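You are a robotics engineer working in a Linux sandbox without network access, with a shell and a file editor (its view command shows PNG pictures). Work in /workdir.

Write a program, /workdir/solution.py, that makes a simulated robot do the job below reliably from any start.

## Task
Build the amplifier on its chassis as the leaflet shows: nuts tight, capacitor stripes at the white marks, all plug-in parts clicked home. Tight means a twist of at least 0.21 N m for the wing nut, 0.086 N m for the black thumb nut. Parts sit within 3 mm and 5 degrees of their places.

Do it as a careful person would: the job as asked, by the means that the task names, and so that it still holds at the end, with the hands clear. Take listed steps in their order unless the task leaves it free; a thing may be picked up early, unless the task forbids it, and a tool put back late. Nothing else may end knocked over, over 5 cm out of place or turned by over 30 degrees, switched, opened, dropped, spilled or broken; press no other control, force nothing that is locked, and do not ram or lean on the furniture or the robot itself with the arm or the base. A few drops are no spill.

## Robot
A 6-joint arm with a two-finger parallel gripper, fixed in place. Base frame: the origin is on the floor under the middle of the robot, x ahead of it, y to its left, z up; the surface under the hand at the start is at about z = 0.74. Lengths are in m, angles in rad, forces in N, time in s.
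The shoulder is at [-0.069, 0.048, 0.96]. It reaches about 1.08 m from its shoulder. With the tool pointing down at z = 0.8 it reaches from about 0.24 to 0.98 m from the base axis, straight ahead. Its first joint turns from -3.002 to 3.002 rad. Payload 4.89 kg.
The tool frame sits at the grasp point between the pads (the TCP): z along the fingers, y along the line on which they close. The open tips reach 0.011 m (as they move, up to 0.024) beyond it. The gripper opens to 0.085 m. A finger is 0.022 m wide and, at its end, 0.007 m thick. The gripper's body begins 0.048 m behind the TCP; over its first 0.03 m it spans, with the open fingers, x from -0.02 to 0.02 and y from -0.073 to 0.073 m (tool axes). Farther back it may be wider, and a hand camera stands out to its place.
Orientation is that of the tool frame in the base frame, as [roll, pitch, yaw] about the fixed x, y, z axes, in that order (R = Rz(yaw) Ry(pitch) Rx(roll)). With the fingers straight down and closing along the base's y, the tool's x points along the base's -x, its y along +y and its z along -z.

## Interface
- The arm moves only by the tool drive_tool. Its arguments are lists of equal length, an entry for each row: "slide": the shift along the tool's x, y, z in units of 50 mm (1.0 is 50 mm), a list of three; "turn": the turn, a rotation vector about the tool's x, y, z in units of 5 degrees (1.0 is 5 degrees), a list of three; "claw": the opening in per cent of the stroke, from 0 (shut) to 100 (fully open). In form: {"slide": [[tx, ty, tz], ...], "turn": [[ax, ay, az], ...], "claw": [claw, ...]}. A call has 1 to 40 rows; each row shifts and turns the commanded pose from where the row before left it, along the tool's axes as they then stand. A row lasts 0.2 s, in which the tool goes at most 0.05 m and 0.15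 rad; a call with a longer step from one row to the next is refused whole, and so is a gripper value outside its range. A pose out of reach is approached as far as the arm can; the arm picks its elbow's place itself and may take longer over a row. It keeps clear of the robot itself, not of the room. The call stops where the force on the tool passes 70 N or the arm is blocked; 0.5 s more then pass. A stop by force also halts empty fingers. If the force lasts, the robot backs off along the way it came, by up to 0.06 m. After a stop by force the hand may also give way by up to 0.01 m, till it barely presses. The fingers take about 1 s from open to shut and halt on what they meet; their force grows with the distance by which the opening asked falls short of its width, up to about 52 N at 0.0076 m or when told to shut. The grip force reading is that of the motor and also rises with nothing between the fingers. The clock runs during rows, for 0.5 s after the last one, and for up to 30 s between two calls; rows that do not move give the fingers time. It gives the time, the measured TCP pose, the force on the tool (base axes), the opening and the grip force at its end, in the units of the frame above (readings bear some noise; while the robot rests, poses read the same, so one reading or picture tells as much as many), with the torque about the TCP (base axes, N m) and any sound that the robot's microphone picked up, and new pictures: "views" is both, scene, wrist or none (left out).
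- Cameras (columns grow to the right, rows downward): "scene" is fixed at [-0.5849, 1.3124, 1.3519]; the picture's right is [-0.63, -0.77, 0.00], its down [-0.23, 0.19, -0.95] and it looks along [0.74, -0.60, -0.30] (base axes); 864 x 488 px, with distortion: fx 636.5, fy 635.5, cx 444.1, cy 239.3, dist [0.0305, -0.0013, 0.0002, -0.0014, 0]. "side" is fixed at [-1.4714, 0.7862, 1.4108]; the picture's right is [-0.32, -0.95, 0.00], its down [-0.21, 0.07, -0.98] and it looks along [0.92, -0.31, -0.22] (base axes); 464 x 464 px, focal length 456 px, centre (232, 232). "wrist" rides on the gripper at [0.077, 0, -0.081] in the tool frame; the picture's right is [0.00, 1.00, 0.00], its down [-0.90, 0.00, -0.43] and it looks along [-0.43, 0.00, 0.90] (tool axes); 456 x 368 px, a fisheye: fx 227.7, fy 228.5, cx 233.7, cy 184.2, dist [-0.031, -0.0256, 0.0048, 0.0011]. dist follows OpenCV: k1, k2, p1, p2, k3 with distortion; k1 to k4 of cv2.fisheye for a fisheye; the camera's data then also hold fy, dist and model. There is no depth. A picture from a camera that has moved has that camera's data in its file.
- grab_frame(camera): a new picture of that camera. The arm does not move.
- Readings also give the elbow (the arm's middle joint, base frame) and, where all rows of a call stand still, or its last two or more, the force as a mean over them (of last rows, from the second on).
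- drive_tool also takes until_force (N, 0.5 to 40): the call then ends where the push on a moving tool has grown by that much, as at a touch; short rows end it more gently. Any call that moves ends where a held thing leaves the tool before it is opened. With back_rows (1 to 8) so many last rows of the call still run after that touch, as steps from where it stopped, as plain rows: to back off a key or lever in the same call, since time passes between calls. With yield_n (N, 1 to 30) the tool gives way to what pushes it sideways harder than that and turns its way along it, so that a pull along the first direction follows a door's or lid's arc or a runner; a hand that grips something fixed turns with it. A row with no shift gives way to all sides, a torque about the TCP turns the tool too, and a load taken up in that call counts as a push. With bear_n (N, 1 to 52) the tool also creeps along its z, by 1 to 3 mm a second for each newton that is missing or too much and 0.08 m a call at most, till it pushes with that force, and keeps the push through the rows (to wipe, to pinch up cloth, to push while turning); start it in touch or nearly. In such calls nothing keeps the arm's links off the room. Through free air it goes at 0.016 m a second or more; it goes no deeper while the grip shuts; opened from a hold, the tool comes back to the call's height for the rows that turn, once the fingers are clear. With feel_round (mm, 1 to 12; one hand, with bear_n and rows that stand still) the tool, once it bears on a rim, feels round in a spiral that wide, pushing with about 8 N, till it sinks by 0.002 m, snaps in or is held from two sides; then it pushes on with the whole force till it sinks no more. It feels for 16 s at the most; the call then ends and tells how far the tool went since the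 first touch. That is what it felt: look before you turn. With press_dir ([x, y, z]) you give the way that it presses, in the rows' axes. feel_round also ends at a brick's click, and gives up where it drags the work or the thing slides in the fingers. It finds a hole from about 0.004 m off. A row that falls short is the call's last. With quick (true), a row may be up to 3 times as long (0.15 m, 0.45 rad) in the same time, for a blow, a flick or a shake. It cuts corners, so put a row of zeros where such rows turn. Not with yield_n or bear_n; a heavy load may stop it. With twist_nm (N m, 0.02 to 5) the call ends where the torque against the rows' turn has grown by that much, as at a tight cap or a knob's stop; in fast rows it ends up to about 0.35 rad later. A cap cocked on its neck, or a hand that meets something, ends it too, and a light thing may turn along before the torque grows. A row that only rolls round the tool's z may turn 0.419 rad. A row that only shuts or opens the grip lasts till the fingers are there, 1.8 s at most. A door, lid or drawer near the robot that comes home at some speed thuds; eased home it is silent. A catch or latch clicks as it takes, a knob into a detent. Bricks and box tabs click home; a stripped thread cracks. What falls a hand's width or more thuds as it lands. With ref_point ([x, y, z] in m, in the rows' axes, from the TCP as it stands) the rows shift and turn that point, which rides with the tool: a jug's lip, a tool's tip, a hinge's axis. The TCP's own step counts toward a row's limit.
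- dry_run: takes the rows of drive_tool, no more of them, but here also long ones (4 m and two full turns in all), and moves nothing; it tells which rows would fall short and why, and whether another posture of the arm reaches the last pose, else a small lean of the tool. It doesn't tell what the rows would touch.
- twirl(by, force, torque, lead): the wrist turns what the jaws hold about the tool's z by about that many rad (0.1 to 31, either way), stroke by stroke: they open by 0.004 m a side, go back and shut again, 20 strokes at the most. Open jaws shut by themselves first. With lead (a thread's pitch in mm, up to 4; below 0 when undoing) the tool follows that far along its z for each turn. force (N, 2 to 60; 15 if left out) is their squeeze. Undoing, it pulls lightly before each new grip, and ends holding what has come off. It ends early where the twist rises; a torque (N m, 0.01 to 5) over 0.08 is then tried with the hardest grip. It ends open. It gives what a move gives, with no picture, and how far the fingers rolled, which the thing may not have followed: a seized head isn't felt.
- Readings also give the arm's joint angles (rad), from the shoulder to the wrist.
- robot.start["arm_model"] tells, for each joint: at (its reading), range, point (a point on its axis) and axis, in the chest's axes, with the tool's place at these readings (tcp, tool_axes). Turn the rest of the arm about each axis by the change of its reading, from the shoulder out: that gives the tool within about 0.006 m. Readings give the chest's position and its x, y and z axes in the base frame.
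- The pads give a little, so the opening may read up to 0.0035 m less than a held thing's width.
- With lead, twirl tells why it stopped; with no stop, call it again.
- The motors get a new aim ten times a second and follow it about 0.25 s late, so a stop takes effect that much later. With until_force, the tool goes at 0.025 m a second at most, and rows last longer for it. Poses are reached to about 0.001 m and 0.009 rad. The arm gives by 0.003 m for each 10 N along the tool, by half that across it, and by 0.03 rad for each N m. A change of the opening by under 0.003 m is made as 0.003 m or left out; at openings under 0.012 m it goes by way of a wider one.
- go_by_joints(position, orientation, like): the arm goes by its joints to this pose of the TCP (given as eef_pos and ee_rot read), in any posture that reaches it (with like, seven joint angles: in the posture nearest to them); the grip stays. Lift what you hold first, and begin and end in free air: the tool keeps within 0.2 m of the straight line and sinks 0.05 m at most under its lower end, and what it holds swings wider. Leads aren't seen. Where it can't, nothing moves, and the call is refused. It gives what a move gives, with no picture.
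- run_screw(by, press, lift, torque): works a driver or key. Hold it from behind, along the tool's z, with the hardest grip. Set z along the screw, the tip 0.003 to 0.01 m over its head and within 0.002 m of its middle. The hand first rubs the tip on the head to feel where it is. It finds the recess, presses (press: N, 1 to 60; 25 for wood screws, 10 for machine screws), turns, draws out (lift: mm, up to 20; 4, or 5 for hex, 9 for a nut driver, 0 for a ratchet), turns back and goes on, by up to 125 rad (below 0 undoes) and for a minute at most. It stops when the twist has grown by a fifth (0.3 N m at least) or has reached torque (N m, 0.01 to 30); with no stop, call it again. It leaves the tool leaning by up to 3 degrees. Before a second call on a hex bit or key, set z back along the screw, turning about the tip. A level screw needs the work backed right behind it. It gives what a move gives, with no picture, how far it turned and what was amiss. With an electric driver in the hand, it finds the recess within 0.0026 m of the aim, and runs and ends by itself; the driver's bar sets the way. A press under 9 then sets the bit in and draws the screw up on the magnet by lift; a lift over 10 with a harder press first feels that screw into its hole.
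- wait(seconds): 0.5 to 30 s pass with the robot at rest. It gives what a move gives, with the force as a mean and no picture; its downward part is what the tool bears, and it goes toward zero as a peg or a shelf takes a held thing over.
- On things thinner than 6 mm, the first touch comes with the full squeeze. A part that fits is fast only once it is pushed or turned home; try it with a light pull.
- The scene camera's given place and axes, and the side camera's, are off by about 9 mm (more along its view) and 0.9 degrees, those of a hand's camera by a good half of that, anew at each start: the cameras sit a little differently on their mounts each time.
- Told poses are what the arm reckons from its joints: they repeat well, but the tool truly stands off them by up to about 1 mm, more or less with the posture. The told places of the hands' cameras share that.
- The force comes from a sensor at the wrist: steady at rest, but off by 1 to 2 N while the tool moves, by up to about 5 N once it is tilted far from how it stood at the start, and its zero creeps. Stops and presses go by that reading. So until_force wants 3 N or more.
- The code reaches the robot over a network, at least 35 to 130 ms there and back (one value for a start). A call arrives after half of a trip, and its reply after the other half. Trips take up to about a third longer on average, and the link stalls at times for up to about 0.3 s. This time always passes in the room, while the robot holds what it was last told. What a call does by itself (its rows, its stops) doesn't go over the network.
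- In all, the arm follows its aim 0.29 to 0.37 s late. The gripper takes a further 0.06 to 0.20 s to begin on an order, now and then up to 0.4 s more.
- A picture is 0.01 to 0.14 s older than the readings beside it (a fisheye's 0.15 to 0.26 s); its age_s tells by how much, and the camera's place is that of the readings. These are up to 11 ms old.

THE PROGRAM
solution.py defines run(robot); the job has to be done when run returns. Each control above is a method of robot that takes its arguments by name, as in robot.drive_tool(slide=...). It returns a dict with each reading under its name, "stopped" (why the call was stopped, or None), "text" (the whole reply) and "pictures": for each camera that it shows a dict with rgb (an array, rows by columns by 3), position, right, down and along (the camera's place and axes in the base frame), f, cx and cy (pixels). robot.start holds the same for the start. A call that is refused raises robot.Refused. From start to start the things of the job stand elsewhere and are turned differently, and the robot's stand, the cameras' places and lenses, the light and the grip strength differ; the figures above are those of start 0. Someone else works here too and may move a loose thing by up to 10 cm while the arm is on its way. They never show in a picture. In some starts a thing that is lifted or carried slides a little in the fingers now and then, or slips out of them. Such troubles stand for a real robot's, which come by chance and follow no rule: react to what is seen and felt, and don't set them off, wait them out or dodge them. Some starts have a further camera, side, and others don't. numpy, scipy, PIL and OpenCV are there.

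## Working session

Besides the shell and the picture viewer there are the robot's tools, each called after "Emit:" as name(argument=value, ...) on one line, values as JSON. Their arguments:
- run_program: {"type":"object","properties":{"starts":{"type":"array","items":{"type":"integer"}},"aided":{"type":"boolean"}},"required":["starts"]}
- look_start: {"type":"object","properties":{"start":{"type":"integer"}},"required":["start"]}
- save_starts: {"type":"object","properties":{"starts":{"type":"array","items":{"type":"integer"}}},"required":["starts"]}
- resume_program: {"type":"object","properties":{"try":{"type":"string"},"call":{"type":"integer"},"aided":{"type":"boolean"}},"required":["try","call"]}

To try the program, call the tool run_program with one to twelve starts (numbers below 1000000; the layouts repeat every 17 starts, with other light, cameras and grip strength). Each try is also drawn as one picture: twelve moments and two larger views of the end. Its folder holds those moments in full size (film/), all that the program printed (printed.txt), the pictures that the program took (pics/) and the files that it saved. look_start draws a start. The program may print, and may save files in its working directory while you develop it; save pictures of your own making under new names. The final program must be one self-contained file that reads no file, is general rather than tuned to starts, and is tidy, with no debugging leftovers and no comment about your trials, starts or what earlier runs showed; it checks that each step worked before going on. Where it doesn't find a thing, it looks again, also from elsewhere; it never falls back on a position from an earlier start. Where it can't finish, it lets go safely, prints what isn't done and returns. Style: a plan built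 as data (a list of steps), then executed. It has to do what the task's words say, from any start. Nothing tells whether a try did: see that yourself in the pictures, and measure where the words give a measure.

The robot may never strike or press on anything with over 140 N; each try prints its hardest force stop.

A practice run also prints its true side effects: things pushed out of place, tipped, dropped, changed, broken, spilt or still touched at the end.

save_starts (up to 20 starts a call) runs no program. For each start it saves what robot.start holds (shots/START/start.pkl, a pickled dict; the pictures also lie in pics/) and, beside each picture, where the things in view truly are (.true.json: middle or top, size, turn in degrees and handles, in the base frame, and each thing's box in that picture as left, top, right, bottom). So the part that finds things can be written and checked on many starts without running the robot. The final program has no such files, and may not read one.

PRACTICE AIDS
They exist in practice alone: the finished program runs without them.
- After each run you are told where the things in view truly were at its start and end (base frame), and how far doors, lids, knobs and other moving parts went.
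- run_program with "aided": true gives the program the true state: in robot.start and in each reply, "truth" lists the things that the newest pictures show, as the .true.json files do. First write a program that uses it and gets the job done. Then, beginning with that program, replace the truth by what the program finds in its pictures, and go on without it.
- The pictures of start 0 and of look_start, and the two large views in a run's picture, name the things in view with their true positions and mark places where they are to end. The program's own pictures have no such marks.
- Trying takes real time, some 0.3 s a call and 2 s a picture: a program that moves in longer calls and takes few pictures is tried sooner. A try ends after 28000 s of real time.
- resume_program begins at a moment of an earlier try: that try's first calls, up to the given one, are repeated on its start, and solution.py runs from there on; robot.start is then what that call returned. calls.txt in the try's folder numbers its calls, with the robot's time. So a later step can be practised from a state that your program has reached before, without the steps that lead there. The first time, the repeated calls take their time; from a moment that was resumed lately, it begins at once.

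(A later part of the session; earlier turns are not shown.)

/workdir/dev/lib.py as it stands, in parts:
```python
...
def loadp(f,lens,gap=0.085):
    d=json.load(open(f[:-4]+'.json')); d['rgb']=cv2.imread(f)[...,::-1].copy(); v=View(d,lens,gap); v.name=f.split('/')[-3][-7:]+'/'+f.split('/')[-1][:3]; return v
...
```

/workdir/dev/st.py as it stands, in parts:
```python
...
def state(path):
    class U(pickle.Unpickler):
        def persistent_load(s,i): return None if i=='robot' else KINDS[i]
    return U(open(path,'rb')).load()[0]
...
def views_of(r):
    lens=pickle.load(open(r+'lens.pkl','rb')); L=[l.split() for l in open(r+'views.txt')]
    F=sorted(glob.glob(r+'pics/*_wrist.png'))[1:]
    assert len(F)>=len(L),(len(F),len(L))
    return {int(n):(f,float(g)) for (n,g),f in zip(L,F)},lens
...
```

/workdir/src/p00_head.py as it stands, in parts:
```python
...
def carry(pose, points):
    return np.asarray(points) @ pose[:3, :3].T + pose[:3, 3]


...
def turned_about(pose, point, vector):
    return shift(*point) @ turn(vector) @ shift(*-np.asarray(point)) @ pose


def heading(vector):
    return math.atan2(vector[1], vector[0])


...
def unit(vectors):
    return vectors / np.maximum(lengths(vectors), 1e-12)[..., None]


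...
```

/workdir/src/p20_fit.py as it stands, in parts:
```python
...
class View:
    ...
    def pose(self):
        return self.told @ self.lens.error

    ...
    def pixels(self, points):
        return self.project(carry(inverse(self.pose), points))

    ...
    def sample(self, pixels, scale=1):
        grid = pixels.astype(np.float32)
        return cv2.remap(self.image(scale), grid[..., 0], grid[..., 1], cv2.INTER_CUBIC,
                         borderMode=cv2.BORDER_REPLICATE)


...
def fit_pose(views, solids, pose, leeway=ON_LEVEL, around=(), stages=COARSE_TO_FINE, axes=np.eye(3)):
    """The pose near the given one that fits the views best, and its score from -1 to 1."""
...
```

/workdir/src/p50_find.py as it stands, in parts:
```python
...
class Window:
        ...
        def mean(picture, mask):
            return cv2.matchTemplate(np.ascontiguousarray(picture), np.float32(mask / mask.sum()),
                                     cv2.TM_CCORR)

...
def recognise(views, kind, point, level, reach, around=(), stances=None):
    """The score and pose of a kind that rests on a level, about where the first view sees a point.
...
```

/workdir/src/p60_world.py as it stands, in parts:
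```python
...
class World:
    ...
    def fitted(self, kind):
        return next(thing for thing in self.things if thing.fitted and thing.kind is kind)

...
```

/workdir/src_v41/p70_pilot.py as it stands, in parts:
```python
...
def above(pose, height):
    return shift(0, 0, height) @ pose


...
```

```bash
cd /workdir; for s in 46 47 48 49 50 51 52 53 54 55 56 57; do echo "--- $s"; sed -n '/== wing nut/,/== main board/p' runs/042_start$s/log.txt | grep -E "examine|take|hover|stop|!!|hold " | head -12| cut -c1-175 | sed 's/wing nut/wn/g; s/examine/ex/'; done
```

```text
--- 46
167  ex wn->wn merit 0.65 at [-161.9, 147.4, 6.0] moved [0.3, 0.1, -0.1] z [-0.0, 1.0, 0.0]  | true wn d[0.6, 0.0, -0.0] tilt 90
167  take cost -0.42 lean 15/60 w32 tip [0.0, -2.6, 11.5]
176    hover [-0.1, -0.1, -0.0] 0.14 gap 0.032 F [-1.3, 0.0, 0.1]
191  ex wn->wn merit 0.50 at [-210.5, 141.6, 7.9] moved [3.2, -1.7, -2.0] z [0.0, -0.0, 1.0]  | true wn d[1.1, -0.7, -0.1] tilt 0
191  take cost -0.98 lean 0/0 w32 tip [0.0, -0.0, 4.0]
200    hover [0.0, 0.0, -0.0] 0.05 gap 0.032 F [-0.1, 0.4, -0.1]
203   hold [0.3, -0.2, -0.0] [-0.0, 0.0, 0.1] 0.46 [1.1, -0.2, -1.0] [-0.2, 1.2, 0.2] 0.46 | true wn d[0.6, 0.1, 0.2] tilt 0
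--- 47
194  ex wn->wn merit 0.83 at [-211.1, 11.0, 6.0] moved [-0.1, -0.1, -0.0] z [-0.0, 1.0, 0.0]  | true wn d[-0.1, -0.1, 0.1] tilt 90
194  take cost -0.35 lean 15/60 w32 tip [0.0, -2.6, 11.5]
204    hover [0.1, 0.1, -0.0] 0.29 gap 0.032 F [0.8, -0.1, -1.3]
220  ex wn->wn merit 0.70 at [-147.7, -159.6, 7.9] moved [1.7, -1.6, -0.9] z [-0.0, -0.0, 1.0]  | true wn d[-0.2, -0.4, -0.0] tilt 0
220  take cost -0.98 lean 0/0 w32 tip [0.0, -0.0, 4.0]
229    hover [-0.1, 0.2, -0.0] 0.18 gap 0.032 F [0.4, -0.4, -1.0]
232   hold [0.0, 0.3, -0.1] [0.0, 0.1, -0.0] 0.31 [-0.2, 0.3, 0.4] [-0.0, 3.2, -0.1] 0.36 | true wn d[-0.0, -0.2, 0.8] tilt 0
--- 48
166  ex wn->wn merit 0.90 at [-232.5, -126.2, 6.0] moved [-1.0, 1.0, -0.0] z [-0.0, 1.0, -0.0]  | true wn d[-1.3, -1.2, 0.3] tilt 90
166  take cost -0.40 lean 15/60 w32 tip [-0.0, 2.6, 11.5]
175    hover [0.2, -0.0, -0.0] 0.31 gap 0.032 F [1.3, 0.7, -1.2]
191  ex wn->wn merit 0.75 at [-224.2, -126.8, 7.9] moved [1.9, 1.2, -1.4] z [-0.0, -0.0, 1.0]  | true wn d[-0.8, -0.6, 0.2] tilt 0
191  take cost -1.00 lean 0/0 w32 tip [0.0, -0.0, 4.0]
200    hover [-0.1, 0.3, 0.0] 0.17 gap 0.032 F [0.3, -0.3, -0.8]
203   hold [-0.6, 0.6, -0.1] [-0.0, 0.0, 0.1] 0.25 [-0.8, 0.6, 0.3] [-0.0, 3.0, 0.0] 0.29 | true wn d[-0.7, -0.3, -0.4] tilt 0
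--- 49
166  ex wn->wn merit 0.92 at [-137.0, 132.9, 6.0] moved [-0.1, 0.6, -0.1] z [0.0, 1.0, -0.0]  | true wn d[-0.3, -0.1, 0.1] tilt 90
166  take cost -0.01 lean 15/60 w32 tip [-0.0, -0.7, 12.1]
175    hover [0.0, -0.1, -0.0] 0.35 gap 0.0321 F [-1.0, -0.7, -0.2]
176   stop: stopped in row 6: the held thing left the tool; the commande [-0.4, -0.9, 0.6] 0.0125
176 !! Setback: the arm stopped: stopped in row 6: the held thing left the tool; the commanded pose is now the measured one.
185  ex wn->wn merit 0.91 at [132.1, 51.7, 16.1] moved [22.2, -0.8, -0.0] z [0.0, 0.0, -1.0]  
185 !! Setback: there is no room to grip the wn.
190  ex wn->wn merit 0.88 at [149.2, 32.8, 16.1] moved [-1.3, -25.5, 0.0] z [0.0, 0.0, 1.0]  
190  take cost 0.16 lean 60/45 w32 tip [0.0, 2.2, 17.9]
198 !! Setback: the fingers did not close on the wn.
203  ex wn->wn merit 0.60 at [156.6, 12.5, 14.2] moved [-10.2, -18.7, -1.9] z [0.0, 1.0, 0.0]  
203  take cost 1.93 lean 30/45 w4 tip [0.0, 2.4, 14.9]
--- 50
163  ex wn->wn merit 0.95 at [-129.3, 135.0, 6.0] moved [-0.3, 0.5, -0.0] z [0.0, 1.0, -0.0]  | true wn d[0.9, 0.3, -0.2] tilt 90
163  take cost -0.81 lean 0/0 w32 tip [-0.0, -5.0, 12.2]
172    hover [-0.0, 0.0, -0.0] 0.26 gap 0.0319 F [-0.2, 0.0, -1.1]
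188  ex wn->wn merit 0.99 at [-232.0, -9.2, 6.1] moved [-0.0, 2.0, 0.0] z [-0.3, 1.0, -0.0]  | true wn d[0.8, 0.3, -0.1] tilt 90
188  take cost -0.05 lean 45/31 w32 tip [-0.6, 2.0, 5.8]
197    hover [0.0, -0.1, -0.0] 0.44 gap 0.0316 F [-0.4, 2.0, -0.3]
198   stop: stopped in row 15: the held thing left the tool; the command [-0.6, 0.5, -0.6] 0.0124
198 !! Setback: the arm stopped: stopped in row 15: the held thing left the tool; the commanded pose is now the measured one.
207  ex wn->wn merit 1.40 at [-125.3, -8.3, 49.2] moved [1.2, 8.3, 1.8] z [-0.0, -0.0, 1.0]  | true lamp disc d[-8.5, 7.6, 5.0] tilt 0
207  take cost -1.00 lean 0/0 w32 tip [0.0, -0.0, 7.0]
215 !! Setback: the fingers did not close on the wn.
220  ex wn->wn merit 1.29 at [-124.1, -6.7, 49.2] moved [1.2, -1.0, -0.0] z [-0.0, 0.0, -1.0]  | true lamp disc d[-6.9, 6.3, 5.0] tilt 0
--- 51
166  ex wn->wn merit 0.91 at [-226.3, 42.5, 6.0] moved [-0.4, 0.3, -0.0] z [-0.0, 1.0, 0.0]  | true wn d[-0.3, -1.1, -0.4] tilt 90
166  take cost -0.37 lean 15/60 w32 tip [-0.0, 2.6, 11.5]
176    hover [0.0, -0.0, -0.0] 0.34 gap 0.0319 F [0.6, -0.6, -0.4]
193  ex wn->wn merit 0.83 at [-228.7, -122.7, 7.9] moved [2.2, 0.9, -0.6] z [-0.0, 0.0, 1.0]  | true wn d[0.1, -1.2, -0.5] tilt 0
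193  take cost -1.00 lean 0/0 w32 tip [0.0, -0.0, 4.0]
202    hover [0.0, -0.0, 0.0] 0.22 gap 0.0319 F [0.2, 0.1, -0.3]
205   hold [0.0, -0.0, -0.0] [-0.0, 0.0, 0.1] 0.42 [-0.2, 0.1, 0.5] [-0.4, 3.3, 0.5] 0.43 | true wn d[-0.7, -0.6, -0.2] tilt 0
--- 52
225  ex wn->wn merit 0.92 at [-230.1, 61.2, 6.0] moved [-0.0, 1.0, -0.1] z [0.0, 1.0, 0.0]  | true wn d[-0.3, 0.9, -0.3] tilt 90
225  take cost -0.42 lean 15/60 w32 tip [-0.0, -2.6, 11.5]
234    hover [0.1, -0.1, -0.0] 0.31 gap 0.0319 F [-1.0, 0.0, -0.2]
250  ex wn->wn merit 0.66 at [-171.6, -157.8, 7.9] moved [3.3, -1.2, -1.5] z [0.0, -0.0, 1.0]  | true wn d[0.6, -0.9, -0.4] tilt 0
250  take cost -0.98 lean 0/0 w32 tip [0.0, -0.0, 4.0]
259    hover [0.3, 0.5, -0.0] 0.18 gap 0.0319 F [-0.7, -0.5, -1.0]
262   hold [0.3, -0.2, -0.0] [-0.0, 0.0, 0.0] 0.45 [0.9, -0.1, -0.8] [-0.0, 1.4, 0.0] 0.46 | true wn d[0.5, 1.0, -0.5] tilt 0
--- 53
166  ex wn->wn merit 0.76 at [-226.8, 141.3, 6.0] moved [-0.4, -0.2, -0.1] z [-0.0, 1.0, 0.0]  | true wn d[1.3, 0.9, -0.0] tilt 90
166  take cost 0.02 lean 30/45 w32 tip [-0.0, 0.2, 7.7]
175    hover [-0.1, 0.0, 0.0] 0.24 gap 0.032 F [0.3, -0.9, -0.2]
191  ex wn->wn merit 0.53 at [-203.1, 130.1, 7.9] moved [-3.0, 2.1, -2.5] z [0.0, -0.0, 1.0]  | true wn d[1.1, 1.2, -0.1] tilt 0
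191  take cost -0.98 lean 0/0 w32 tip [0.0, -0.0, 4.0]
200    hover [-0.1, -0.1, 0.0] 0.06 gap 0.032 F [-0.3, 0.2, 0.0]
203   hold [-0.2, 0.2, -0.1] [0.0, 0.0, -0.2] 0.43 [0.7, 0.2, -1.4] [0.3, 0.8, -0.0] 0.43 | true wn d[1.0, 1.1, -0.4] tilt 0
--- 54
164  ex wn->wn merit 0.98 at [-227.9, -55.2, 6.0] moved [0.4, 0.5, 0.0] z [-0.0, 1.0, 0.0]  | true wn d[-0.4, -1.3, -0.6] tilt 90
164  take cost -0.19 lean 30/45 w32 tip [0.0, -0.2, 7.7]
173    hover [-0.3, -0.0, 0.0] 0.19 gap 0.032 F [0.1, -0.8, -2.4]
189  ex wn->wn merit 0.69 at [-237.0, -52.5, 7.9] moved [-3.5, -2.8, -2.0] z [-0.0, -0.0, 1.0]  | true wn d[-0.6, -1.2, -0.7] tilt 0
189  take cost -1.00 lean 0/0 w32 tip [0.0, -0.0, 4.0]
198    hover [-0.0, -0.0, -0.0] 0.11 gap 0.032 F [0.0, 0.2, -0.2]
201   hold [-0.2, -0.6, -0.0] [-0.0, 0.0, 0.1] 0.33 [-0.3, -0.5, 0.3] [-0.4, 3.1, 0.4] 0.33 | true wn d[-0.5, -1.0, -0.1] tilt 0
--- 55
166  ex wn->wn merit 1.11 at [-388.3, 51.5, 6.0] moved [-0.8, 0.7, -0.0] z [0.0, 1.0, -0.0]  | true wn d[-1.2, 0.3, 0.1] tilt 90
166  take cost -0.33 lean 15/60 w32 tip [-0.0, -2.6, 11.5]
174 !! Setback: the fingers did not close on the wn.
179  ex wn->wn merit -0.77 at [-388.3, 51.5, 6.0] moved [0.0, 0.0, 0.0] z [0.0, 1.0, -0.0] DOUBT 
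183  ex wn->wn merit 0.83 at [-315.4, 75.6, 6.1] moved [0.7, -0.4, -0.0] z [0.3, 1.0, 0.0]  | true wn d[-1.5, 0.9, 0.2] tilt 90
183  take cost 1.52 lean 0/16 w16 tip [-0.6, -1.9, 8.0]
191 !! Setback: the fingers did not close on the wn.
196  ex wn->wn merit 0.95 at [-313.0, 74.6, 6.1] moved [1.0, -2.6, 0.0] z [0.3, 1.0, 0.0]  | true wn d[-1.5, 0.5, 0.2] tilt 90
196  take cost 1.51 lean 0/16 w16 tip [-0.6, -1.9, 8.0]
204 !! Setback: the fingers did not close on the wn.
209  ex wn->wn merit 1.04 at [-310.0, 73.5, 6.1] moved [1.3, -3.2, 0.0] z [0.3, 1.0, 0.0]  | true wn d[-1.2, 0.6, 0.2] tilt 90
209  take cost 1.50 lean 15/1 w16 tip [0.0, 2.8, 8.0]
--- 56
161  ex wn->wn merit 0.98 at [-99.4, 130.9, 6.0] moved [-0.3, -0.2, -0.0] z [-0.0, 1.0, -0.0]  | true wn d[-0.2, -0.3, -0.0] tilt 90
161  take cost -0.38 lean 15/60 w32 tip [0.0, -2.6, 11.5]
169 !! Setback: the fingers did not close on the wn.
174  ex wn->wn merit -0.41 at [-99.4, 130.9, 6.0] moved [0.0, 0.0, 0.0] z [-0.0, 1.0, -0.0] DOUBT 
178  ex wn->wn merit 0.92 at [-27.8, 124.2, 6.1] moved [-0.1, -0.4, -0.0] z [0.3, 1.0, -0.0]  | true wn d[0.8, -0.5, 0.1] tilt 90
178  take cost 0.10 lean 15/61 w32 tip [0.1, 0.3, 12.3]
186 !! Setback: the fingers did not close on the wn.
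191  ex wn->wn merit 0.74 at [-29.8, 116.9, 6.1] moved [-6.6, -3.7, 0.0] z [0.3, 1.0, 0.0]  | true wn d[0.3, 0.7, 0.1] tilt 90
191  take cost 1.50 lean 15/1 w16 tip [0.0, 2.8, 8.0]
200    hover [0.0, -0.1, -0.0] 0.27 gap 0.0157 F [-1.5, 1.4, -0.9]
216  ex wn->wn merit 1.00 at [-169.0, -148.7, 6.1] moved [1.3, 0.5, -0.0] z [-0.3, 1.0, 0.0]  | true wn d[0.3, -0.4, 0.1] tilt 90
216  take cost -0.17 lean 60/30 w32 tip [-1.0, 3.6, 6.8]
--- 57
163  ex wn->wn merit 0.82 at [-223.6, 54.2, 6.0] moved [0.2, 0.4, -0.0] z [-0.0, 1.0, -0.0]  | true wn d[0.3, -0.0, -0.0] tilt 90
163  take cost -0.18 lean 30/45 w32 tip [-0.0, 0.2, 7.7]
172    hover [-0.1, 0.0, -0.0] 0.32 gap 0.032 F [-0.4, 0.0, -0.4]
189  ex wn->wn merit 0.60 at [-234.8, 46.2, 7.9] moved [-2.8, -3.0, -1.3] z [0.0, 0.0, 1.0]  | true wn d[-0.3, -0.7, -0.1] tilt 0
189  take cost -1.00 lean 0/0 w32 tip [0.0, -0.0, 4.0]
198    hover [0.2, -0.0, -0.0] 0.16 gap 0.032 F [0.9, -0.1, -0.3]
201   hold [0.2, -0.1, -0.1] [0.0, 0.0, -0.1] 0.41 [0.6, -0.1, -0.3] [0.0, 4.4, -0.0] 0.44 | true wn d[-0.3, -0.9, 0.9] tilt 0
```

```bash
cd /workdir; for s in 56 48 54; do echo "--- $s"; sed -n '/== back capac/,/== left amp/p' runs/042_start$s/log.txt | grep -vE "base|hover" | cut -c1-200 | sed 's/capacitor/cap/g; s/examine/ex/'; done
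```

```text
--- 56
1072 == back cap clock 2007 real 2432
1078  ex cap->cap merit 1.08 at [398.3, 47.3, 12.5] moved [-0.0, 0.2, -0.0] z [1.0, 0.0, -0.0]  | true cap d[0.9, 0.7, 0.5] tilt 90
1078  take cost -0.29 lean 30/60 w24 tip [-5.6, -0.0, 21.7]
1095   sink -1.2:-0 -2.0:-0 -3.1:-0 -3.9:1 -3.9:3 F [3.4, 2.4, 0.4]
1102  ex cap->cap merit 0.86 at [244.9, 69.9, 19.9] moved [0.1, 1.0, -1.1] z [0.0, 0.0, 1.0]  | true cap d[-0.1, 0.7, -0.1] tilt 0
1102  take cost -0.86 lean 0/0 w24 tip [0.0, 0.0, 10.0]
1115   hold [0.2, -0.1, -0.2] [-0.0, 0.0, 0.7] 0.43 [-2.3, -0.2, 2.4] [-0.3, 6.9, 0.2] 0.54 | true cap d[0.2, 0.2, -0.0] tilt 0
1116   lined up: off [-0.0, -0.4] [-3.6, -1.4, 1.4]
1127   heard: snap
1127   sink 9.0:-0 7.4:2 6.4:5 5.9:8 5.4:11 5.0:15 4.1:17 3.7:20 3.3:24 -0.3:20* F [-4.5, -2.0, 19.1]
1132 == front cap clock 2124 real 2567
1139  ex cap->cap merit 1.34 at [318.3, -56.2, 12.5] moved [-0.2, -0.1, -0.0] z [1.0, -0.0, -0.0]  | true cap d[0.3, -0.1, 0.5] tilt 90
1139  take cost -0.36 lean 30/60 w24 tip [-5.6, 0.0, 21.7]
1156   sink -1.0:0 -2.1:1 -3.1:0 -4.0:0 -4.3:3 F [4.0, 2.9, 0.1]
1163  ex cap->cap merit 0.91 at [245.1, 70.1, 19.9] moved [0.4, 0.6, -1.2] z [0.0, 0.0, 1.0]  | true cap d[0.1, 0.2, -0.1] tilt 0
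1163  take cost -0.86 lean 0/0 w24 tip [0.0, 0.0, 11.0]
1177   hold [0.8, -0.1, -0.3] [-0.0, 0.0, 0.6] 0.43 [1.9, 0.0, -1.8] [0.2, -1.2, 1.8] 0.54 | true cap d[-0.2, -0.3, 0.8] tilt 0
1178   lined up: off [0.1, -0.2] [0.5, 2.0, 2.1]
1188   heard: snap
1188   sink 8.2:1 7.4:4 6.7:7 6.3:11 5.7:14 5.3:18 3.8:19 3.4:23 -0.3:20* F [-8.6, -2.9, 18.3]
1193 == left amplifier card clock 2245 real 2695
--- 48
901 == back cap clock 1556 real 2090
907  ex cap->cap merit 0.80 at [430.7, -150.8, 12.5] moved [1.6, 1.7, 0.0] z [1.0, -0.0, 0.0]  | true cap d[-0.4, 0.5, 0.8] tilt 90
907  take cost -0.38 lean 30/60 w24 tip [-5.6, 0.0, 21.7]
923   sink -0.9:-0 -1.9:-1 -3.1:-0 -3.3:3 F [2.8, 1.0, 1.9]
930  ex cap->cap merit 0.63 at [454.0, -155.0, 19.9] moved [-1.8, -0.2, -1.9] z [-0.0, -0.0, 1.0]  | true cap d[-1.0, 0.9, 0.2] tilt 0
930  take cost -0.82 lean 0/0 w24 tip [0.0, 0.0, 10.0]
944   hold [0.7, 0.4, -0.2] [-0.0, -0.1, -0.5] 0.37 [-3.1, 0.5, 3.5] [-0.3, 8.6, -3.9] 0.50 | true cap d[-1.1, 0.5, 0.6] tilt 1
945   lined up: off [-0.2, 0.0] [-1.4, -0.5, 5.3]
955   heard: snap
955   sink 8.2:1 7.2:3 6.4:5 5.7:9 5.4:13 5.2:17 3.9:17 3.5:21 -0.4:19* F [-2.2, -2.0, 17.8]
960 == front cap clock 1677 real 2212
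967  ex cap->cap merit 0.90 at [351.1, -142.9, 12.5] moved [0.9, 0.7, -0.0] z [1.0, 0.0, -0.0]  | true cap d[-0.9, -0.5, 0.8] tilt 90
967  take cost 0.78 lean 47/45 w24 tip [2.3, -0.6, 24.6]
986   sink -0.9:-0 -1.0:-0 -2.1:-0 -3.2:0 -4.3:-0 -4.9:2 -4.9:6 F [-1.1, -1.9, 5.5]
994  ex cap->cap merit 1.18 at [338.5, -139.6, 19.9] moved [-2.2, 0.5, 0.1] z [0.0, -0.0, 1.0]  | true cap d[-1.4, 0.8, 0.2] tilt 0
994  take cost -0.84 lean 0/0 w24 tip [0.0, 0.0, 11.0]
1008   hold [-0.3, 0.3, -0.2] [-0.0, 0.1, -3.4] 0.61 [-0.4, 0.2, -0.5] [-0.6, 1.8, -2.9] 0.55 | true cap d[-0.5, -0.7, 1.1] tilt 1
1009   lined up: off [0.1, 0.7] [3.4, 2.4, 3.2]
1019   heard: snap
1019   sink 8.5:-0 8.3:5 7.0:7 6.0:10 5.5:15 5.2:19 3.9:19 3.5:24 -0.2:21* F [-4.3, -5.3, 20.2]
1023 == left amplifier card clock 1812 real 2348
--- 54
971 == back cap clock 1748 real 2292
977  ex cap->cap merit 1.30 at [340.7, -112.1, 12.5] moved [-0.8, 0.2, 0.0] z [1.0, -0.0, -0.0]  | true cap d[0.2, -0.3, -0.1] tilt 90
977  take cost -0.40 lean 30/60 w24 tip [-5.6, 0.0, 21.7]
995   sink -0.9:-0 -2.0:0 -3.1:1 -4.2:1 -5.2:1 -5.7:3 F [0.2, -1.6, 0.3]
1002  ex cap->cap merit 0.89 at [360.9, -117.9, 19.9] moved [-0.0, -0.7, -0.2] z [-0.0, 0.0, -1.0]  | true cap d[-0.7, -0.5, -0.7] tilt 0
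1002  take cost -0.29 lean 30/60 w24 tip [-1.3, 0.0, 31.2]
1021   sink -0.6:0 -1.8:0 -2.9:0 -4.1:1 -4.4:4 F [-0.6, -1.3, 1.1]
1028  ex cap->cap merit 0.58 at [361.1, -118.9, 12.5] moved [-0.6, -1.0, -0.9] z [1.0, 0.0, 0.0]  | true cap d[-0.8, -0.7, -0.1] tilt 90
1028  take cost -0.42 lean 30/60 w24 tip [-5.6, -0.0, 21.7]
1045   sink -0.7:0 -1.9:-0 -2.9:-0 -3.8:-0 -4.2:3 F [0.2, -1.3, 0.3]
1052  ex cap->cap merit 0.94 at [359.5, -118.4, 19.9] moved [-0.2, -0.2, -1.3] z [-0.0, 0.0, -1.0]  | true cap d[-0.2, -0.1, -0.7] tilt 180
1052  take cost -0.29 lean 30/60 w24 tip [-1.3, 0.0, 31.2]
1071   sink -0.8:0 -2.0:0 -2.9:0 -3.9:0 -4.2:3 F [0.6, -2.4, 1.1]
1080  ex cap->cap merit 1.07 at [363.4, -120.5, 12.1] moved [-1.8, -3.4, -1.7] z [1.0, 0.3, -0.0]  | true cap d[-0.4, 0.1, -0.4] tilt 90
1080  take cost -0.40 lean 30/60 w24 tip [-5.4, -1.5, 21.7]
1098   sink -1.1:-0 -2.1:-0 -3.0:-0 -4.3:-1 -4.8:2 -4.8:7 F [-1.4, 0.8, 12.0]
1102 !! Setback: the cap cannot be taken so that it fits.
1103 == back cap clock 2064 real 2543
1107  ex cap->cap merit 1.18 at [360.4, -119.1, 19.9] moved [-0.3, -1.1, -0.9] z [-0.0, 0.0, 1.0]  | true cap d[0.1, -1.0, -0.7] tilt 0
1107  take cost -0.86 lean 0/0 w24 tip [0.0, 0.0, 10.0]
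1121   hold [0.9, -0.4, -0.2] [0.0, -0.0, -0.6] 0.42 [-0.2, 0.0, 0.8] [0.0, 2.8, -1.3] 0.51 | true cap d[-0.4, -0.3, -0.3] tilt 0
1122   lined up: off [-0.1, 0.1] [-1.3, 1.9, -1.2]
1130   heard: snap
1130   sink 8.2:0 6.9:2 6.1:4 5.5:7 4.2:10 3.3:14 0.3:11* F [-2.3, 0.3, 9.8]
1134 == front cap clock 2121 real 2612
1141  ex cap->cap merit 1.24 at [189.2, 178.6, 12.5] moved [0.4, 0.9, 0.0] z [1.0, -0.0, -0.0]  | true cap d[-1.0, -0.5, -0.1] tilt 90
1141  take cost -0.27 lean 30/60 w24 tip [-5.6, 0.0, 21.7]
1158   sink -1.1:-0 -2.1:-0 -3.2:-0 -4.4:0 -4.9:2 F [-0.1, 0.0, 4.2]
1165  ex cap->cap merit 1.12 at [180.2, 165.0, 19.9] moved [0.1, -0.7, -0.8] z [0.0, 0.0, 1.0]  | true cap d[0.4, -0.4, -0.7] tilt 0
1165  take cost -0.86 lean 0/0 w24 tip [0.0, 0.0, 11.0]
1179   hold [0.9, -0.2, -0.2] [0.0, 0.1, 0.4] 0.44 [0.2, -0.4, 0.2] [-0.4, 2.7, 1.3] 0.53 | true cap d[-0.6, -0.6, -0.8] tilt 0
1180   lined up: off [-0.2, 0.3] [0.4, -1.1, -1.7]
1188   heard: snap
1188   sink 8.6:0 7.2:4 6.2:5 5.9:8 4.7:10 3.9:14 0.2:11* F [-2.3, 4.5, 10.2]
1192 == left amplifier card clock 2238 real 2726
```

```bash
cd /workdir; cat dev/lib.py | head -80; cat dev/st.py; python - <<'E'
import cv2,numpy as np
f=['runs/042_start56/o1102_excapacitor.jpg','runs/042_start54/o1002_excapacitor.jpg','runs/042_start54/o1052_excapacitor.jpg']
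im=[cv2.imread(x) for x in f]
print([i.shape for i in im])
cv2.imwrite('pics/c_caps.jpg',np.hstack([i for i in im]))
E
```

```text
"""loads the source parts into one namespace"""
import glob as _g, pickle, sys, os, time, json
for _f in sorted(_g.glob('/workdir/src/p*.py')):
    exec(compile(open(_f).read(),_f,'exec'))
np.set_printoptions(precision=4,suppress=True,linewidth=170)
def loadv(f,lens,gap=0.085):
    d=pickle.load(open(f,'rb')); v=View(d['pic'],lens,d.get('gap',gap)); v.d=d; v.name=os.path.basename(f)[:-4]; return v
def grid(T,k):
    T=list(T); h=max(t.shape[0] for t in T); w=max(t.shape[1] for t in T)
    T=[np.pad(t,((0,h-t.shape[0]),(0,w-t.shape[1]),(0,0))) for t in T]
    while len(T)%k: T.append(T[0]*0)
    return np.vstack([np.hstack(T[i:i+k]) for i in range(0,len(T),k)])
def overlay(v,solids,pose,around=(),size=420,gamma=.75,box=None,label=None,dots=True):
    e=Edges(v,solids,pose,around,spacing=1.3)
    px=e.pixels if len(e.pixels) else v.pixels(place_of(pose))[None]
    c=(px.min(0)+px.max(0))/2; h=(px.max(0)-px.min(0)).max()/2+10
    if box is not None: c,h=box
    k=size/(2*h); M=np.array([[k,0,size/2-k*c[0]],[0,k,size/2-k*c[1]]])
    im=cv2.warpAffine(v.raw[...,::-1].copy(),M,(size,size),flags=cv2.INTER_CUBIC)
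    im=(255*(im/255.)**gamma).astype(np.uint8)
    if len(e.pixels) and dots:
        s=e.support(np.zeros(len(e.pixels)))
        for p,q in zip(e.pixels,s):
            cv2.circle(im,tuple(int(a) for a in np.rint((M@np.r_[p,1])*8)),6,(0,255,0) if q>.2 else (0,255,255) if q>-.2 else (255,0,255),-1,cv2.LINE_AA,3)
    cv2.putText(im,f'{label or getattr(v,"name","")} {e.score():.2f}',(3,14),0,.5,(255,255,255),1,cv2.LINE_AA)
    return im
def save(name,im): cv2.imwrite(f'/workdir/pics/{name}.png',im)
def fitdims(build,dims,views,pose,lens,fixed=(),cam=False,posedof=(1,1,0,0,0,1),iters=((2,4),(1,3),(1,2),(1,2)),perview=0.0003,around=(),sig=2.0):
    """dims: dict of mm values. Fits dims, pose and optionally the mount."""
    names=[k for k in dims if k not in fixed]; dims=dict(dims); nv=len(views); off=np.zeros((nv,3))
    for scale,reach in iters:
        S=build(**dims); E=[];J=[]
        pert=[build(**{**dims,k:dims[k]+1e-4}) for k in names]
        for vi,v in enumerate(views):
            P=shift(*off[vi])@pose
            e=Edges(v,S,P,around,scale=scale,reach=reach,spacing=3.137); 
            if not len(e.points): continue
            C=inverse(v.pose)@P; eye=carry(inverse(P),v.eye); cols=[]
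            for Sp in pert:
                pts=np.vstack([s.edges(eye,e.step)[0] for s in Sp if s.sharp])
                if len(pts)!=len(e.all_points): cols.append(np.zeros(len(e.points))); continue
                cols.append(((v.project(carry(C,pts[e.kept]))-e.pixels)*e.across).sum(1)/1e-4)
            for a in np.eye(6): cols.append(e.predicted(inverse(v.pose)@turned_about(shift(*a[:3]*1e-6)@P,place_of(P),a[3:]*1e-6))/1e-6)
            for a in np.eye(6): cols.append(e.predicted(inverse(v.pose@nudge(a*1e-6))@P)/1e-6)
            B=np.zeros((len(e.points),3*nv))
            for k in range(3): B[:,3*vi+k]=cols[len(names)+k]
            E.append(e); J.append(np.c_[np.array(cols).T,B])
        lee=np.r_[np.full(len(names),sig),np.array(posedof)*[.01,.01,.01,.1,.1,.1]+1e-9,(np.array([.005]*3+[.02]*3) if cam else np.full(6,1e-9)),np.full(3*nv,perview+1e-9)]
        x=np.zeros(len(lee)); JJ=np.vstack(J); x0=np.r_[np.zeros(len(names)+12),off.ravel()]
        for slack in (2,1.2,.8,.5,.4,.4):
            F=[e.matches(j@x,slack) for e,j in zip(E,J)]
            r=(np.concatenate([f[0] for f in F])-JJ@x); w=np.concatenate([f[1] for f in F])/(1+(r/slack/scale)**2)/(.6*scale)**2
            N=JJ.T@(JJ*w[:,None])+np.diag(lee**-2.); x=x+np.linalg.solve(N,JJ.T@(w*r)-(x+x0)/lee**2)
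        n=len(names)
        for k,d in zip(names,x): dims[k]+=d
        pose=turned_about(shift(*x[n:n+3])@pose,place_of(pose)+x[n:n+3],x[n+3:n+6]); lens.error=lens.error@nudge(x[n+6:n+12]); off+=x[n+12:].reshape(-1,3)
    sd=np.sqrt(np.diag(np.linalg.inv(N)))
    print('rms',np.sqrt((w*r*r).sum()/w.sum()).round(3),'score',np.mean([e.score() for e in E]).round(2),'pose',as_six(pose),'mount',as_six(lens.error),'off sd mm',off.std(0)*1000)
    print(', '.join(f'{k}={dims[k]:.2f}'+(f'(±{s:.1f})' if s>.15 else '') for k,s in zip(names,sd)))
    return dims,pose,off
def ortho(v,pose,hx,hy,res,z=0):
    Xg,Yg=np.meshgrid(np.arange(-hx,hx,res),-np.arange(-hy,hy,res)-res*0)
    m=v.pixels(carry(pose,np.stack([Xg,Yg,Xg*0+z],-1))).astype(np.float32)
    return cv2.remap(v.raw[...,::-1].copy(),m[...,0],m[...,1],cv2.INTER_CUBIC)
def G(d): return type('o',(),d)
def loadp(f,lens,gap=0.085):
    d=json.load(open(f[:-4]+'.json')); d['rgb']=cv2.imread(f)[...,::-1].copy(); v=View(d,lens,gap); v.name=f.split('/')[-3][-7:]+'/'+f.split('/')[-1][:3]; return v
def survey(s):
    r=f'/workdir/data/{s}/'; lens=Lens(); C,lens.error=pickle.load(open(r+'cal.pkl','rb'))
    return C,[loadv(f,lens) for f in sorted(_g.glob(r+'sv*.pkl'))],[loadv(f,lens) for f in sorted(_g.glob(r+'cal?.pkl'))],pickle.load(open(r+'truth.pkl','rb'))
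TRUE={'rubber pad':PAD,'ring transformer':RING,'clamp disc':DISC,'green main board':BOARD,'wing nut':WING_NUT,'black thumb nut':THUMB_NUT,'yellow fuse cover':COVER,'blue relay':RELAY,'striped capacitor':CAPACITOR,'red amplifier card':CARD,'blue control board':CONTROL,'grey ribbed knob':GREY_KNOB,'orange ribbed knob':ORANGE_KNOB,'white ceramic fuse':FUSE}
KINDS={k.name:k for k in list(globals().values()) if isinstance(k,Kind)}
def world_of(s):
    "world from the truth-seeded poses"
    C,V,K,truth=survey(s); V=V+K[:1]; w=World(); R=Relief(V,C); w.things=[Thing(CHASSIS,C,True),Thing(LEAFLET,R.leaflet())]
    w.things+=[Thing(KINDS[n],P) for n,P in pickle.load(open('/workdir/dev/poses.pkl','rb'))[s] if n!='disc rest']
    F=sightings(V,CARD_RACK,.74,lambda p:length(p-carry(C,[.24,-.05,0]))<.06); w.things.append(Thing(CARD_RACK,F[0][1]))
    for t in w.things: R.leave_out(t.kind,t.pose,.012 if t.kind not in (PAD,DISC) else .02)
    w.take_relief(R); return w,C
def kin(s=0): return Kinematics(pickle.load(open(f'/workdir/shots/{s}/start.pkl','rb')))
from lib import *
def state(path):
    class U(pickle.Unpickler):
        def persistent_load(s,i): return None if i=='robot' else KINDS[i]
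    return U(open(path,'rb')).load()[0]
import glob,re
def views_of(r):
    lens=pickle.load(open(r+'lens.pkl','rb')); L=[l.split() for l in open(r+'views.txt')]
    F=sorted(glob.glob(r+'pics/*_wrist.png'))[1:]
    assert len(F)>=len(L),(len(F),len(L))
    return {int(n):(f,float(g)) for (n,g),f in zip(L,F)},lens
def show(m): return None if m is None else f'c{m.cost:.2f} {lean_of(m.source@m.hold)/DEG:.0f}/{lean_of(m.goal@m.hold)/DEG:.0f} w{m.width*1e3:.0f} tip {np.round(carry(m.hold,[0,0,tip_depth(m.width)])*1e3,1).tolist()}'
[(300, 600, 3), (300, 600, 3), (300, 600, 3)]
```

View /workdir/pics/c_caps.jpg

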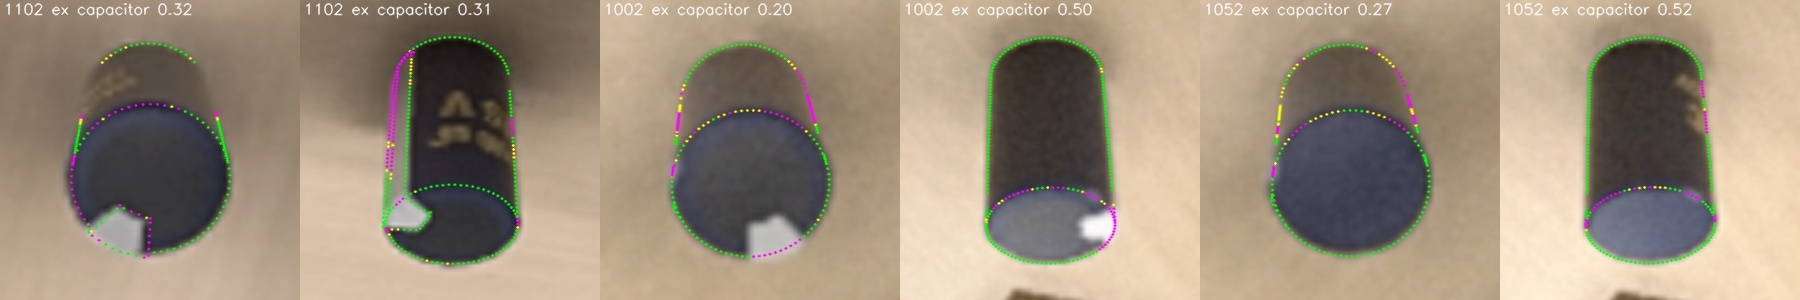

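```bash
cd /workdir; ls runs/042_start56 | grep -vE "^o0|^o1|^st"; cat dev/ed.py; grep -n -i "capac" runs/042_start56/printed.txt | head; tail -5 runs/042_start56/calls.txt | cut -c1-300; ls runs/042_start56/pics | head -5; cat runs/042_start56/pics/$(ls runs/042_start56/pics | tail -2 | head -1) | head -c 600
```

```text
calls.txt
film
film.png
final.png
lens.pkl
log.txt
pics
printed.txt
solution.py
views.txt
def sub(f,a,b):
    f='/workdir/src/'+[n for n in __import__('os').listdir('/workdir/src') if n.startswith(f)][0] if f[0]=='p' else f
    s=open(f).read(); assert s.count(a)==1,(f,a,s.count(a)); open(f,'w').write(s.replace(a,b))
def between(f,a,z,b):
    f='/workdir/src/'+[n for n in __import__('os').listdir('/workdir/src') if n.startswith(f)][0] if f[0]=='p' else f
    s=open(f).read(); assert s.count(a)==1,(f,a,s.count(a)); i=s.index(a); j=s.index(z,i) if z else len(s); open(f,'w').write(s[:i]+b+s[j:])
1446 2702.6 s drive_tool
1447 2704.1 s drive_tool
1448 2706.8 s drive_tool
1449 2710.8 s drive_tool
1450 2710.9 s grab_frame
000_scene.json
000_scene.png
000_side.json
000_side.png
000_wrist.json
{"position": [0.4416, 0.3268, 0.8953], "right": [-0.7109, 0.7033, -0.0005], "down": [0.634, 0.6413, 0.4321], "along": [0.3043, 0.3069, -0.9018], "f": 227.7, "cx": 233.7, "cy": 184.2, "fy": 228.5, "dist": [-0.031, -0.0256, 0.0048, 0.0011], "model": "fisheye", "age_s": 0.245}
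```

```bash
cd /workdir; cat > dev/t_stripe.py <<'E'
from st import *
ANG=np.arange(120)*3*DEG
def stripe_seen(view,pose):
    top=carry(pose,0.0395*Z)
    if unit(view.eye-top)@pose[:3,2]<0.25: return 0.,0.
    ring=np.array([np.c_[r*np.cos(ANG),np.sin(ANG)*r,np.full(120,39.5)] for r in (7,8,9)])*MM
    light=view.sample(view.pixels(carry(pose,ring))).mean((0,2))
    light-=np.median(light)
    peak=(np.cos(ANG-ANG[:,None])>math.cos(20*DEG))@light/13
    near=np.cos(ANG-ANG[peak.argmax()])>0.7
    w=near*np.clip(2*light/peak.max()-0.5,0,1)
    return peak.max(),heading([w@np.cos(ANG),w@np.sin(ANG)])
for s in (46,47,48,51,53,54,56,57):
    r=f'/workdir/runs/042_start{s}/'; V,lens=views_of(r); L=open(r+'log.txt').read().split('\n'); calls=sorted(V)
    sts=sorted(glob.glob(r+'st*.pkl')); b=state(sts[-1]); board=b.world.fitted(BOARD); C=b.scout.chassis.pose; print('---',s)
    on=False;k=0
    for l in L:
        if '== ' in l: on='capacitor' in l; y=40 if 'back' in l else -40
        if not on: continue
        n=int(l.split()[0])
        if 'examine capacitor' in l:
            at_=np.array(eval(re.search(r'at (\[.*?\])',l)[1]))*MM; z=np.array(eval(re.search(r' z (\[.*?\])',l)[1]))
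            cs=[c for c in calls if n-7<=c<=n][-3:]; vs=[loadp(V[c][0],lens,V[c][1]) for c in cs]
            out=[]
            for stance in ([UPRIGHT] if abs(z[2])>.9 else [X_UP]):
                lk,P=recognise(vs,CAPACITOR,carry(C,at_),b.world.level,.004,(),[stance]); P,f=fit_pose(vs,CAPACITOR.solids,P)
                for E_ in (P,P@turned_about(UPRIGHT,CAPACITOR.middle,math.pi*X)):
                    o=[]
                    for v in vs:
                        Q,_=fit_pose([v],CAPACITOR.solids[:1],E_,ON_LEVEL[:5]+(1e-6,)); c,a=stripe_seen(v,Q); c0,a0=stripe_seen(v,E_)
                        if c: o.append(f'{c:.0f}@{a/DEG:.1f}({a0/DEG:.0f})')
                    out.append(' '.join(o))
            print(n,z,l[-8:],' | '.join(out))
        if '  hold' in l:
            v=loadp(V[n][0],lens,V[n][1]); P=above(board.pose@at(-15,y,2.5),.02); P,f=fit_pose([v],CAPACITOR.solids[:1],P,(.002,.002,.001,1e-6,1e-6,1e-6))
            c,a=stripe_seen(v,P); corr=eval(re.findall(r'\[.*?\]',l)[1])[2]
            print(n,'   hold',f'{c:.0f}@{a/DEG:.1f} logged {-corr} -> final error {a/DEG+corr:.1f}')
    v=loadp(V[calls[-1]][0],lens); o=[]
    for y in (40,-40):
        P=board.pose@at(-15,y,2.5); P,f=fit_pose([v],CAPACITOR.solids[:1],P,(.002,.002,1e-6,1e-6,1e-6,1e-6)); o.append('%.0f@%.1f'%tuple(np.array(stripe_seen(v,P))/(1,DEG)))
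    print('  final',o, 'board yaw',round(heading(board.pose[:3,0])/DEG,1))
E
cd dev; python t_stripe.py
```

```text
--- 46
975 [ 1. -0.  0.]  tilt 90 0@-152.4(-152) 1@132.4(132) 0@155.7(156) | 
1000 [ 0. -0.  1.] ] tilt 0  | 
1014    hold 0@0.0 logged 0.6 -> final error -0.6
1036 [ 1. -0. -0.]  tilt 90 1@126.0(126) 1@43.6(44) 0@87.5(87) | 
1061 [ 0. -0.  1.] ] tilt 0 47@-166.9(-124) 97@-79.2(-8) | 
1075    hold 31@158.0 logged -1.5 -> final error 159.5
  final ['7@58.0', '26@0.3'] board yaw -45.6
--- 47
949 [ 1. -0. -0.]  tilt 90 0@66.2(66) | 26@-68.7(-69) 0@-153.7(-154)
974 [ 0. -0.  1.] ] tilt 0 0@-99.9(-100) | 
987    hold 0@0.0 logged -1.0 -> final error 1.0
1008 [ 1.  0. -0.]  tilt 90 1@-152.1(-152) 3@150.8(151) 11@-78.1(-78) | 
1033 [-0.  0.  1.] ] tilt 0  | 
1047    hold 0@0.0 logged 2.5 -> final error -2.5
  final ['12@-10.1', '86@83.3'] board yaw -45.1
--- 48
907 [ 1. -0.  0.]  tilt 90  | 1@-110.9(-111) -0@51.0(51) 73@89.8(90)
930 [-0. -0.  1.] ] tilt 0  | 
944    hold 31@101.1 logged 0.5 -> final error 100.6
967 [ 1.  0. -0.]  tilt 90 38@12.0(12) 1@95.2(95) 1@-126.4(-126) | 
994 [ 0. -0.  1.] ] tilt 0  | 
1008    hold 0@0.0 logged 3.4 -> final error -3.4
  final ['0@0.0', '0@0.0'] board yaw -45.4
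--- 51
972 [ 1. -0. -0.]  tilt 90 1@-11.4(-11) 9@-123.0(-123) | 
997 [-0. -0.  1.] ] tilt 0 2@76.8(77) 31@-118.6(-119) | 
1011    hold 0@0.0 logged -1.3 -> final error 1.3
1032 [ 1. -0. -0.]  tilt 90 44@158.0(158) 11@-114.0(-114) 59@-143.3(-134) | 
1056 [-0.  0.  1.] ] tilt 0 0@-101.6(-102) | 
1070    hold 0@-81.1 logged -1.1 -> final error -80.0
  final ['6@-101.7', '87@81.8'] board yaw -45.0
--- 53
938 [0. 0. 1.] ] tilt 0 103@0.3(1) 3@-28.3(-28) | 
952    hold 0@0.0 logged 0.9 -> final error -0.9
975 [ 1. -0. -0.]  tilt 90 29@179.2(179) 43@-177.0(-180) 66@-168.3(-168) | 
1000 [ 0. -0.  1.] ] tilt 0 3@161.9(162) 2@-86.2(-86) | 
1014    hold 0@0.0 logged 0.2 -> final error -0.2
  final ['83@90.6', '0@-133.2'] board yaw -45.1
--- 54
977 [ 1. -0. -0.]  tilt 90  | 3@-26.2(-26) 2@-58.6(-59)
1002 [-0.  0. -1.] ] tilt 0  | 
1028 [1. 0. 0.]  tilt 90  | 
1052 [-0.  0. -1.] tilt 180  | 
1080 [ 1.   0.3 -0. ]  tilt 90 2@-140.7(-141) 0@136.1(136) 1@-102.6(-103) | 
1107 [-0.  0.  1.] ] tilt 0  | 
1121    hold 39@101.6 logged 0.6 -> final error 101.0
1141 [ 1. -0. -0.]  tilt 90 93@3.0(4) | 
1165 [0. 0. 1.] ] tilt 0 47@-37.3(-50) 104@-160.0(-160) | 
1179    hold 0@0.0 logged -0.4 -> final error 0.4
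  final ['12@-78.0', '84@-113.3'] board yaw -90.7
--- 56
1078 [ 1.  0. -0.]  tilt 90  | 
1102 [0. 0. 1.] ] tilt 0 0@1.4(1) | 
1115    hold 0@0.0 logged -0.7 -> final error 0.7
1139 [ 1. -0. -0.]  tilt 90  | 9@145.8(132)
1163 [0. 0. 1.] ] tilt 0 2@-59.9(-60) | 
1177    hold 28@34.0 logged -0.6 -> final error 34.6
  final ['4@99.0', '12@22.1'] board yaw -44.9
--- 57
1037 [ 1. -0. -0.]  tilt 90 3@17.8(18) 3@-2.9(-3) 1@150.4(150) | 
1061 [0. 0. 1.] ] tilt 0 0@50.2(50) 1@-121.8(-122) | 
1074    hold 0@0.0 logged 0.8 -> final error -0.8
1098 [ 1.  0. -0.]  tilt 90  | 2@178.6(179) 1@-89.6(-90) 20@13.2(13)
1125 [ 1.  -0.3 -0. ]  tilt 90 3@148.7(149) | 1@-106.7(-107)
1152 [0. 0. 1.] ] tilt 0 3@10.3(10) | 
1166    hold 0@0.0 logged -0.5 -> final error 0.5
  final ['6@53.1', '26@-73.4'] board yaw -45.7/workdir/dev/t_stripe.py:11: RuntimeWarning: divide by zero encountered in divide
  w=near*np.clip(2*light/peak.max()-0.5,0,1)
/workdir/dev/t_stripe.py:11: RuntimeWarning: invalid value encountered in divide
  w=near*np.clip(2*light/peak.max()-0.5,0,1)
```

```bash
cd /workdir; ls runs/042_start56/pics | grep wrist.png | wc -l; wc -l runs/042_start56/views.txt; ls runs/042_start56/pics | grep wrist.png | tr '\n' ' ' | head -c 400; echo; ls runs/042_start56/pics | grep wrist.png | tail -5; head -5 runs/042_start56/views.txt; ls runs/042_start56/pics | grep -v wrist | head
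```

```text
198
197 runs/042_start56/views.txt
000_wrist.png 003_wrist.png 006_wrist.png 009_wrist.png 011_wrist.png 014_wrist.png 016_wrist.png 019_wrist.png 021_wrist.png 023_wrist.png 026_wrist.png 029_wrist.png 032_wrist.png 034_wrist.png 037_wrist.png 039_wrist.png 042_wrist.png 045_wrist.png 048_wrist.png 050_wrist.png 053_wrist.png 067_wrist.png 1000_wrist.png 1002_wrist.png 1004_wrist.png 1015_wrist.png 103_wrist.png 1044_wrist.png 104
871_wrist.png
956_wrist.png
958_wrist.png
960_wrist.png
971_wrist.png
3 0.0853
5 0.0853
7 0.0853
9 0.0853
11 0.0853
000_scene.json
000_scene.png
000_side.json
000_side.png
```

```bash
cd /workdir/dev; sed -i "s#F=sorted(glob.glob(r+'pics/\*_wrist.png'))\[1:\]#F=sorted(glob.glob(r+'pics/*_wrist.png'),key=lambda f:int(f.split('/')[-1].split('_')[0]))[1:]#" st.py; python t_stripe.py 2>&1 | grep -v Warn
```

```text
--- 46
975 [ 1. -0.  0.]  tilt 90 53@0.6(-0) | 2@70.1(12)
1000 [ 0. -0.  1.] ] tilt 0 106@1.6(2) 135@-2.1(-4) | 
1014    hold 30@4.1 logged 0.6 -> final error 3.5
1036 [ 1. -0. -0.]  tilt 90 68@-0.4(-1) | 2@57.6(60)
1061 [ 0. -0.  1.] ] tilt 0 123@-0.6(0) 135@-3.7(-6) | 
1075    hold 31@6.2 logged -1.5 -> final error 7.7
  final ['8@-1.1', '22@-3.9'] board yaw -45.6
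--- 47
949 [ 1. -0. -0.]  tilt 90 64@0.7(-1) | 1@34.6(38)
974 [ 0. -0.  1.] ] tilt 0 164@-1.8(1) 161@2.3(2) | 
987    hold 87@-0.1 logged -1.0 -> final error 0.9
1008 [ 1.  0. -0.]  tilt 90 113@0.2(-1) | 9@179.4(-106) 2@-11.5(-1)
1033 [-0.  0.  1.] ] tilt 0 112@2.1(2) 126@-0.6(-1) | 
1047    hold 44@7.1 logged 2.5 -> final error 4.6
  final ['4@5.0', '105@-3.5'] board yaw -45.1
--- 48
907 [ 1. -0.  0.]  tilt 90 141@-1.3(8) | 1@74.2(72)
930 [-0. -0.  1.] ] tilt 0 117@1.4(6) 128@1.0(-5) | 
944    hold 51@5.5 logged 0.5 -> final error 5.0
967 [ 1.  0. -0.]  tilt 90 130@-2.7(3) | 1@17.5(13)
994 [ 0. -0.  1.] ] tilt 0 128@3.4(3) 148@-1.2(-0) | 
1008    hold 44@0.7 logged 3.4 -> final error -2.7
  final ['3@120.4', '99@-7.4'] board yaw -45.4
--- 51
972 [ 1. -0. -0.]  tilt 90 51@0.4(0) | 2@-3.9(1)
997 [-0. -0.  1.] ] tilt 0 134@1.7(3) 138@-1.8(-4) | 
1011    hold 11@-153.1 logged -1.3 -> final error -151.8
1032 [ 1. -0. -0.]  tilt 90 49@0.9(1) | 2@35.4(38)
1056 [-0.  0.  1.] ] tilt 0 116@-1.8(-2) 149@2.0(4) | 
1070    hold 22@3.5 logged -1.1 -> final error 4.6
  final ['5@3.2', '87@-3.3'] board yaw -45.0
--- 53
938 [0. 0. 1.] ] tilt 0 112@1.3(1) 137@6.6(6) | 
952    hold 33@4.1 logged 0.9 -> final error 3.2
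975 [ 1. -0. -0.]  tilt 90 96@0.3(1) | 2@-3.6(-3)
1000 [ 0. -0.  1.] ] tilt 0 107@0.1(0) 138@-2.5(-4) | 
1014    hold 38@5.6 logged 0.2 -> final error 5.4
  final ['11@-2.3', '100@-0.2'] board yaw -45.1
--- 54
977 [ 1. -0. -0.]  tilt 90 79@-0.5(-0) | 3@-47.0(-50)
1002 [-0.  0. -1.] ] tilt 0 99@2.2(4) 123@0.3(-5) | 
1028 [1. 0. 0.]  tilt 90  | 
1052 [-0.  0. -1.] tilt 180 8@-80.7(-81) 13@-70.1(-69) | 
1080 [ 1.   0.3 -0. ]  tilt 90 70@-19.6(-19) | 3@-19.4(74)
1107 [-0.  0.  1.] ] tilt 0 112@2.2(1) 142@1.9(2) | 
1121    hold 22@4.8 logged 0.6 -> final error 4.2
1141 [ 1. -0. -0.]  tilt 90 58@1.1(-1) | 3@-43.7(36)
1165 [0. 0. 1.] ] tilt 0 98@-1.4(-2) 149@2.0(2) | 
1179    hold 27@1.1 logged -0.4 -> final error 1.5
  final ['6@125.9', '4@-89.8'] board yaw -90.7
--- 56
1078 [ 1.  0. -0.]  tilt 90 66@0.4(2) | 3@4.2(3)
1102 [0. 0. 1.] ] tilt 0 101@-4.2(-6) 122@-0.6(1) | 
1115    hold 30@-1.4 logged -0.7 -> final error -0.7
1139 [ 1. -0. -0.]  tilt 90 68@0.3(1) | 2@5.2(9)
1163 [0. 0. 1.] ] tilt 0 103@-2.1(-4) 122@1.2(3) | 
1177    hold 28@1.3 logged -0.6 -> final error 1.9
  final ['8@138.9', '110@-5.9'] board yaw -44.9
--- 57
1037 [ 1. -0. -0.]  tilt 90 51@-0.8(-2) | 2@-38.5(30)
1061 [0. 0. 1.] ] tilt 0 111@-0.3(-1) 148@4.3(6) | 
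1074    hold 35@3.4 logged 0.8 -> final error 2.6
1098 [ 1.  0. -0.]  tilt 90 126@1.8(1) | 2@-5.6(50)
1125 [ 1.  -0.3 -0. ]  tilt 90 120@20.1(24) | 1@-6.3(-4)
1152 [0. 0. 1.] ] tilt 0 86@-1.5(-3) 135@1.1(6) | 
1166    hold 19@5.9 logged -0.5 -> final error 6.4
  final ['29@-9.5', '97@-6.0'] board yaw -45.7
```

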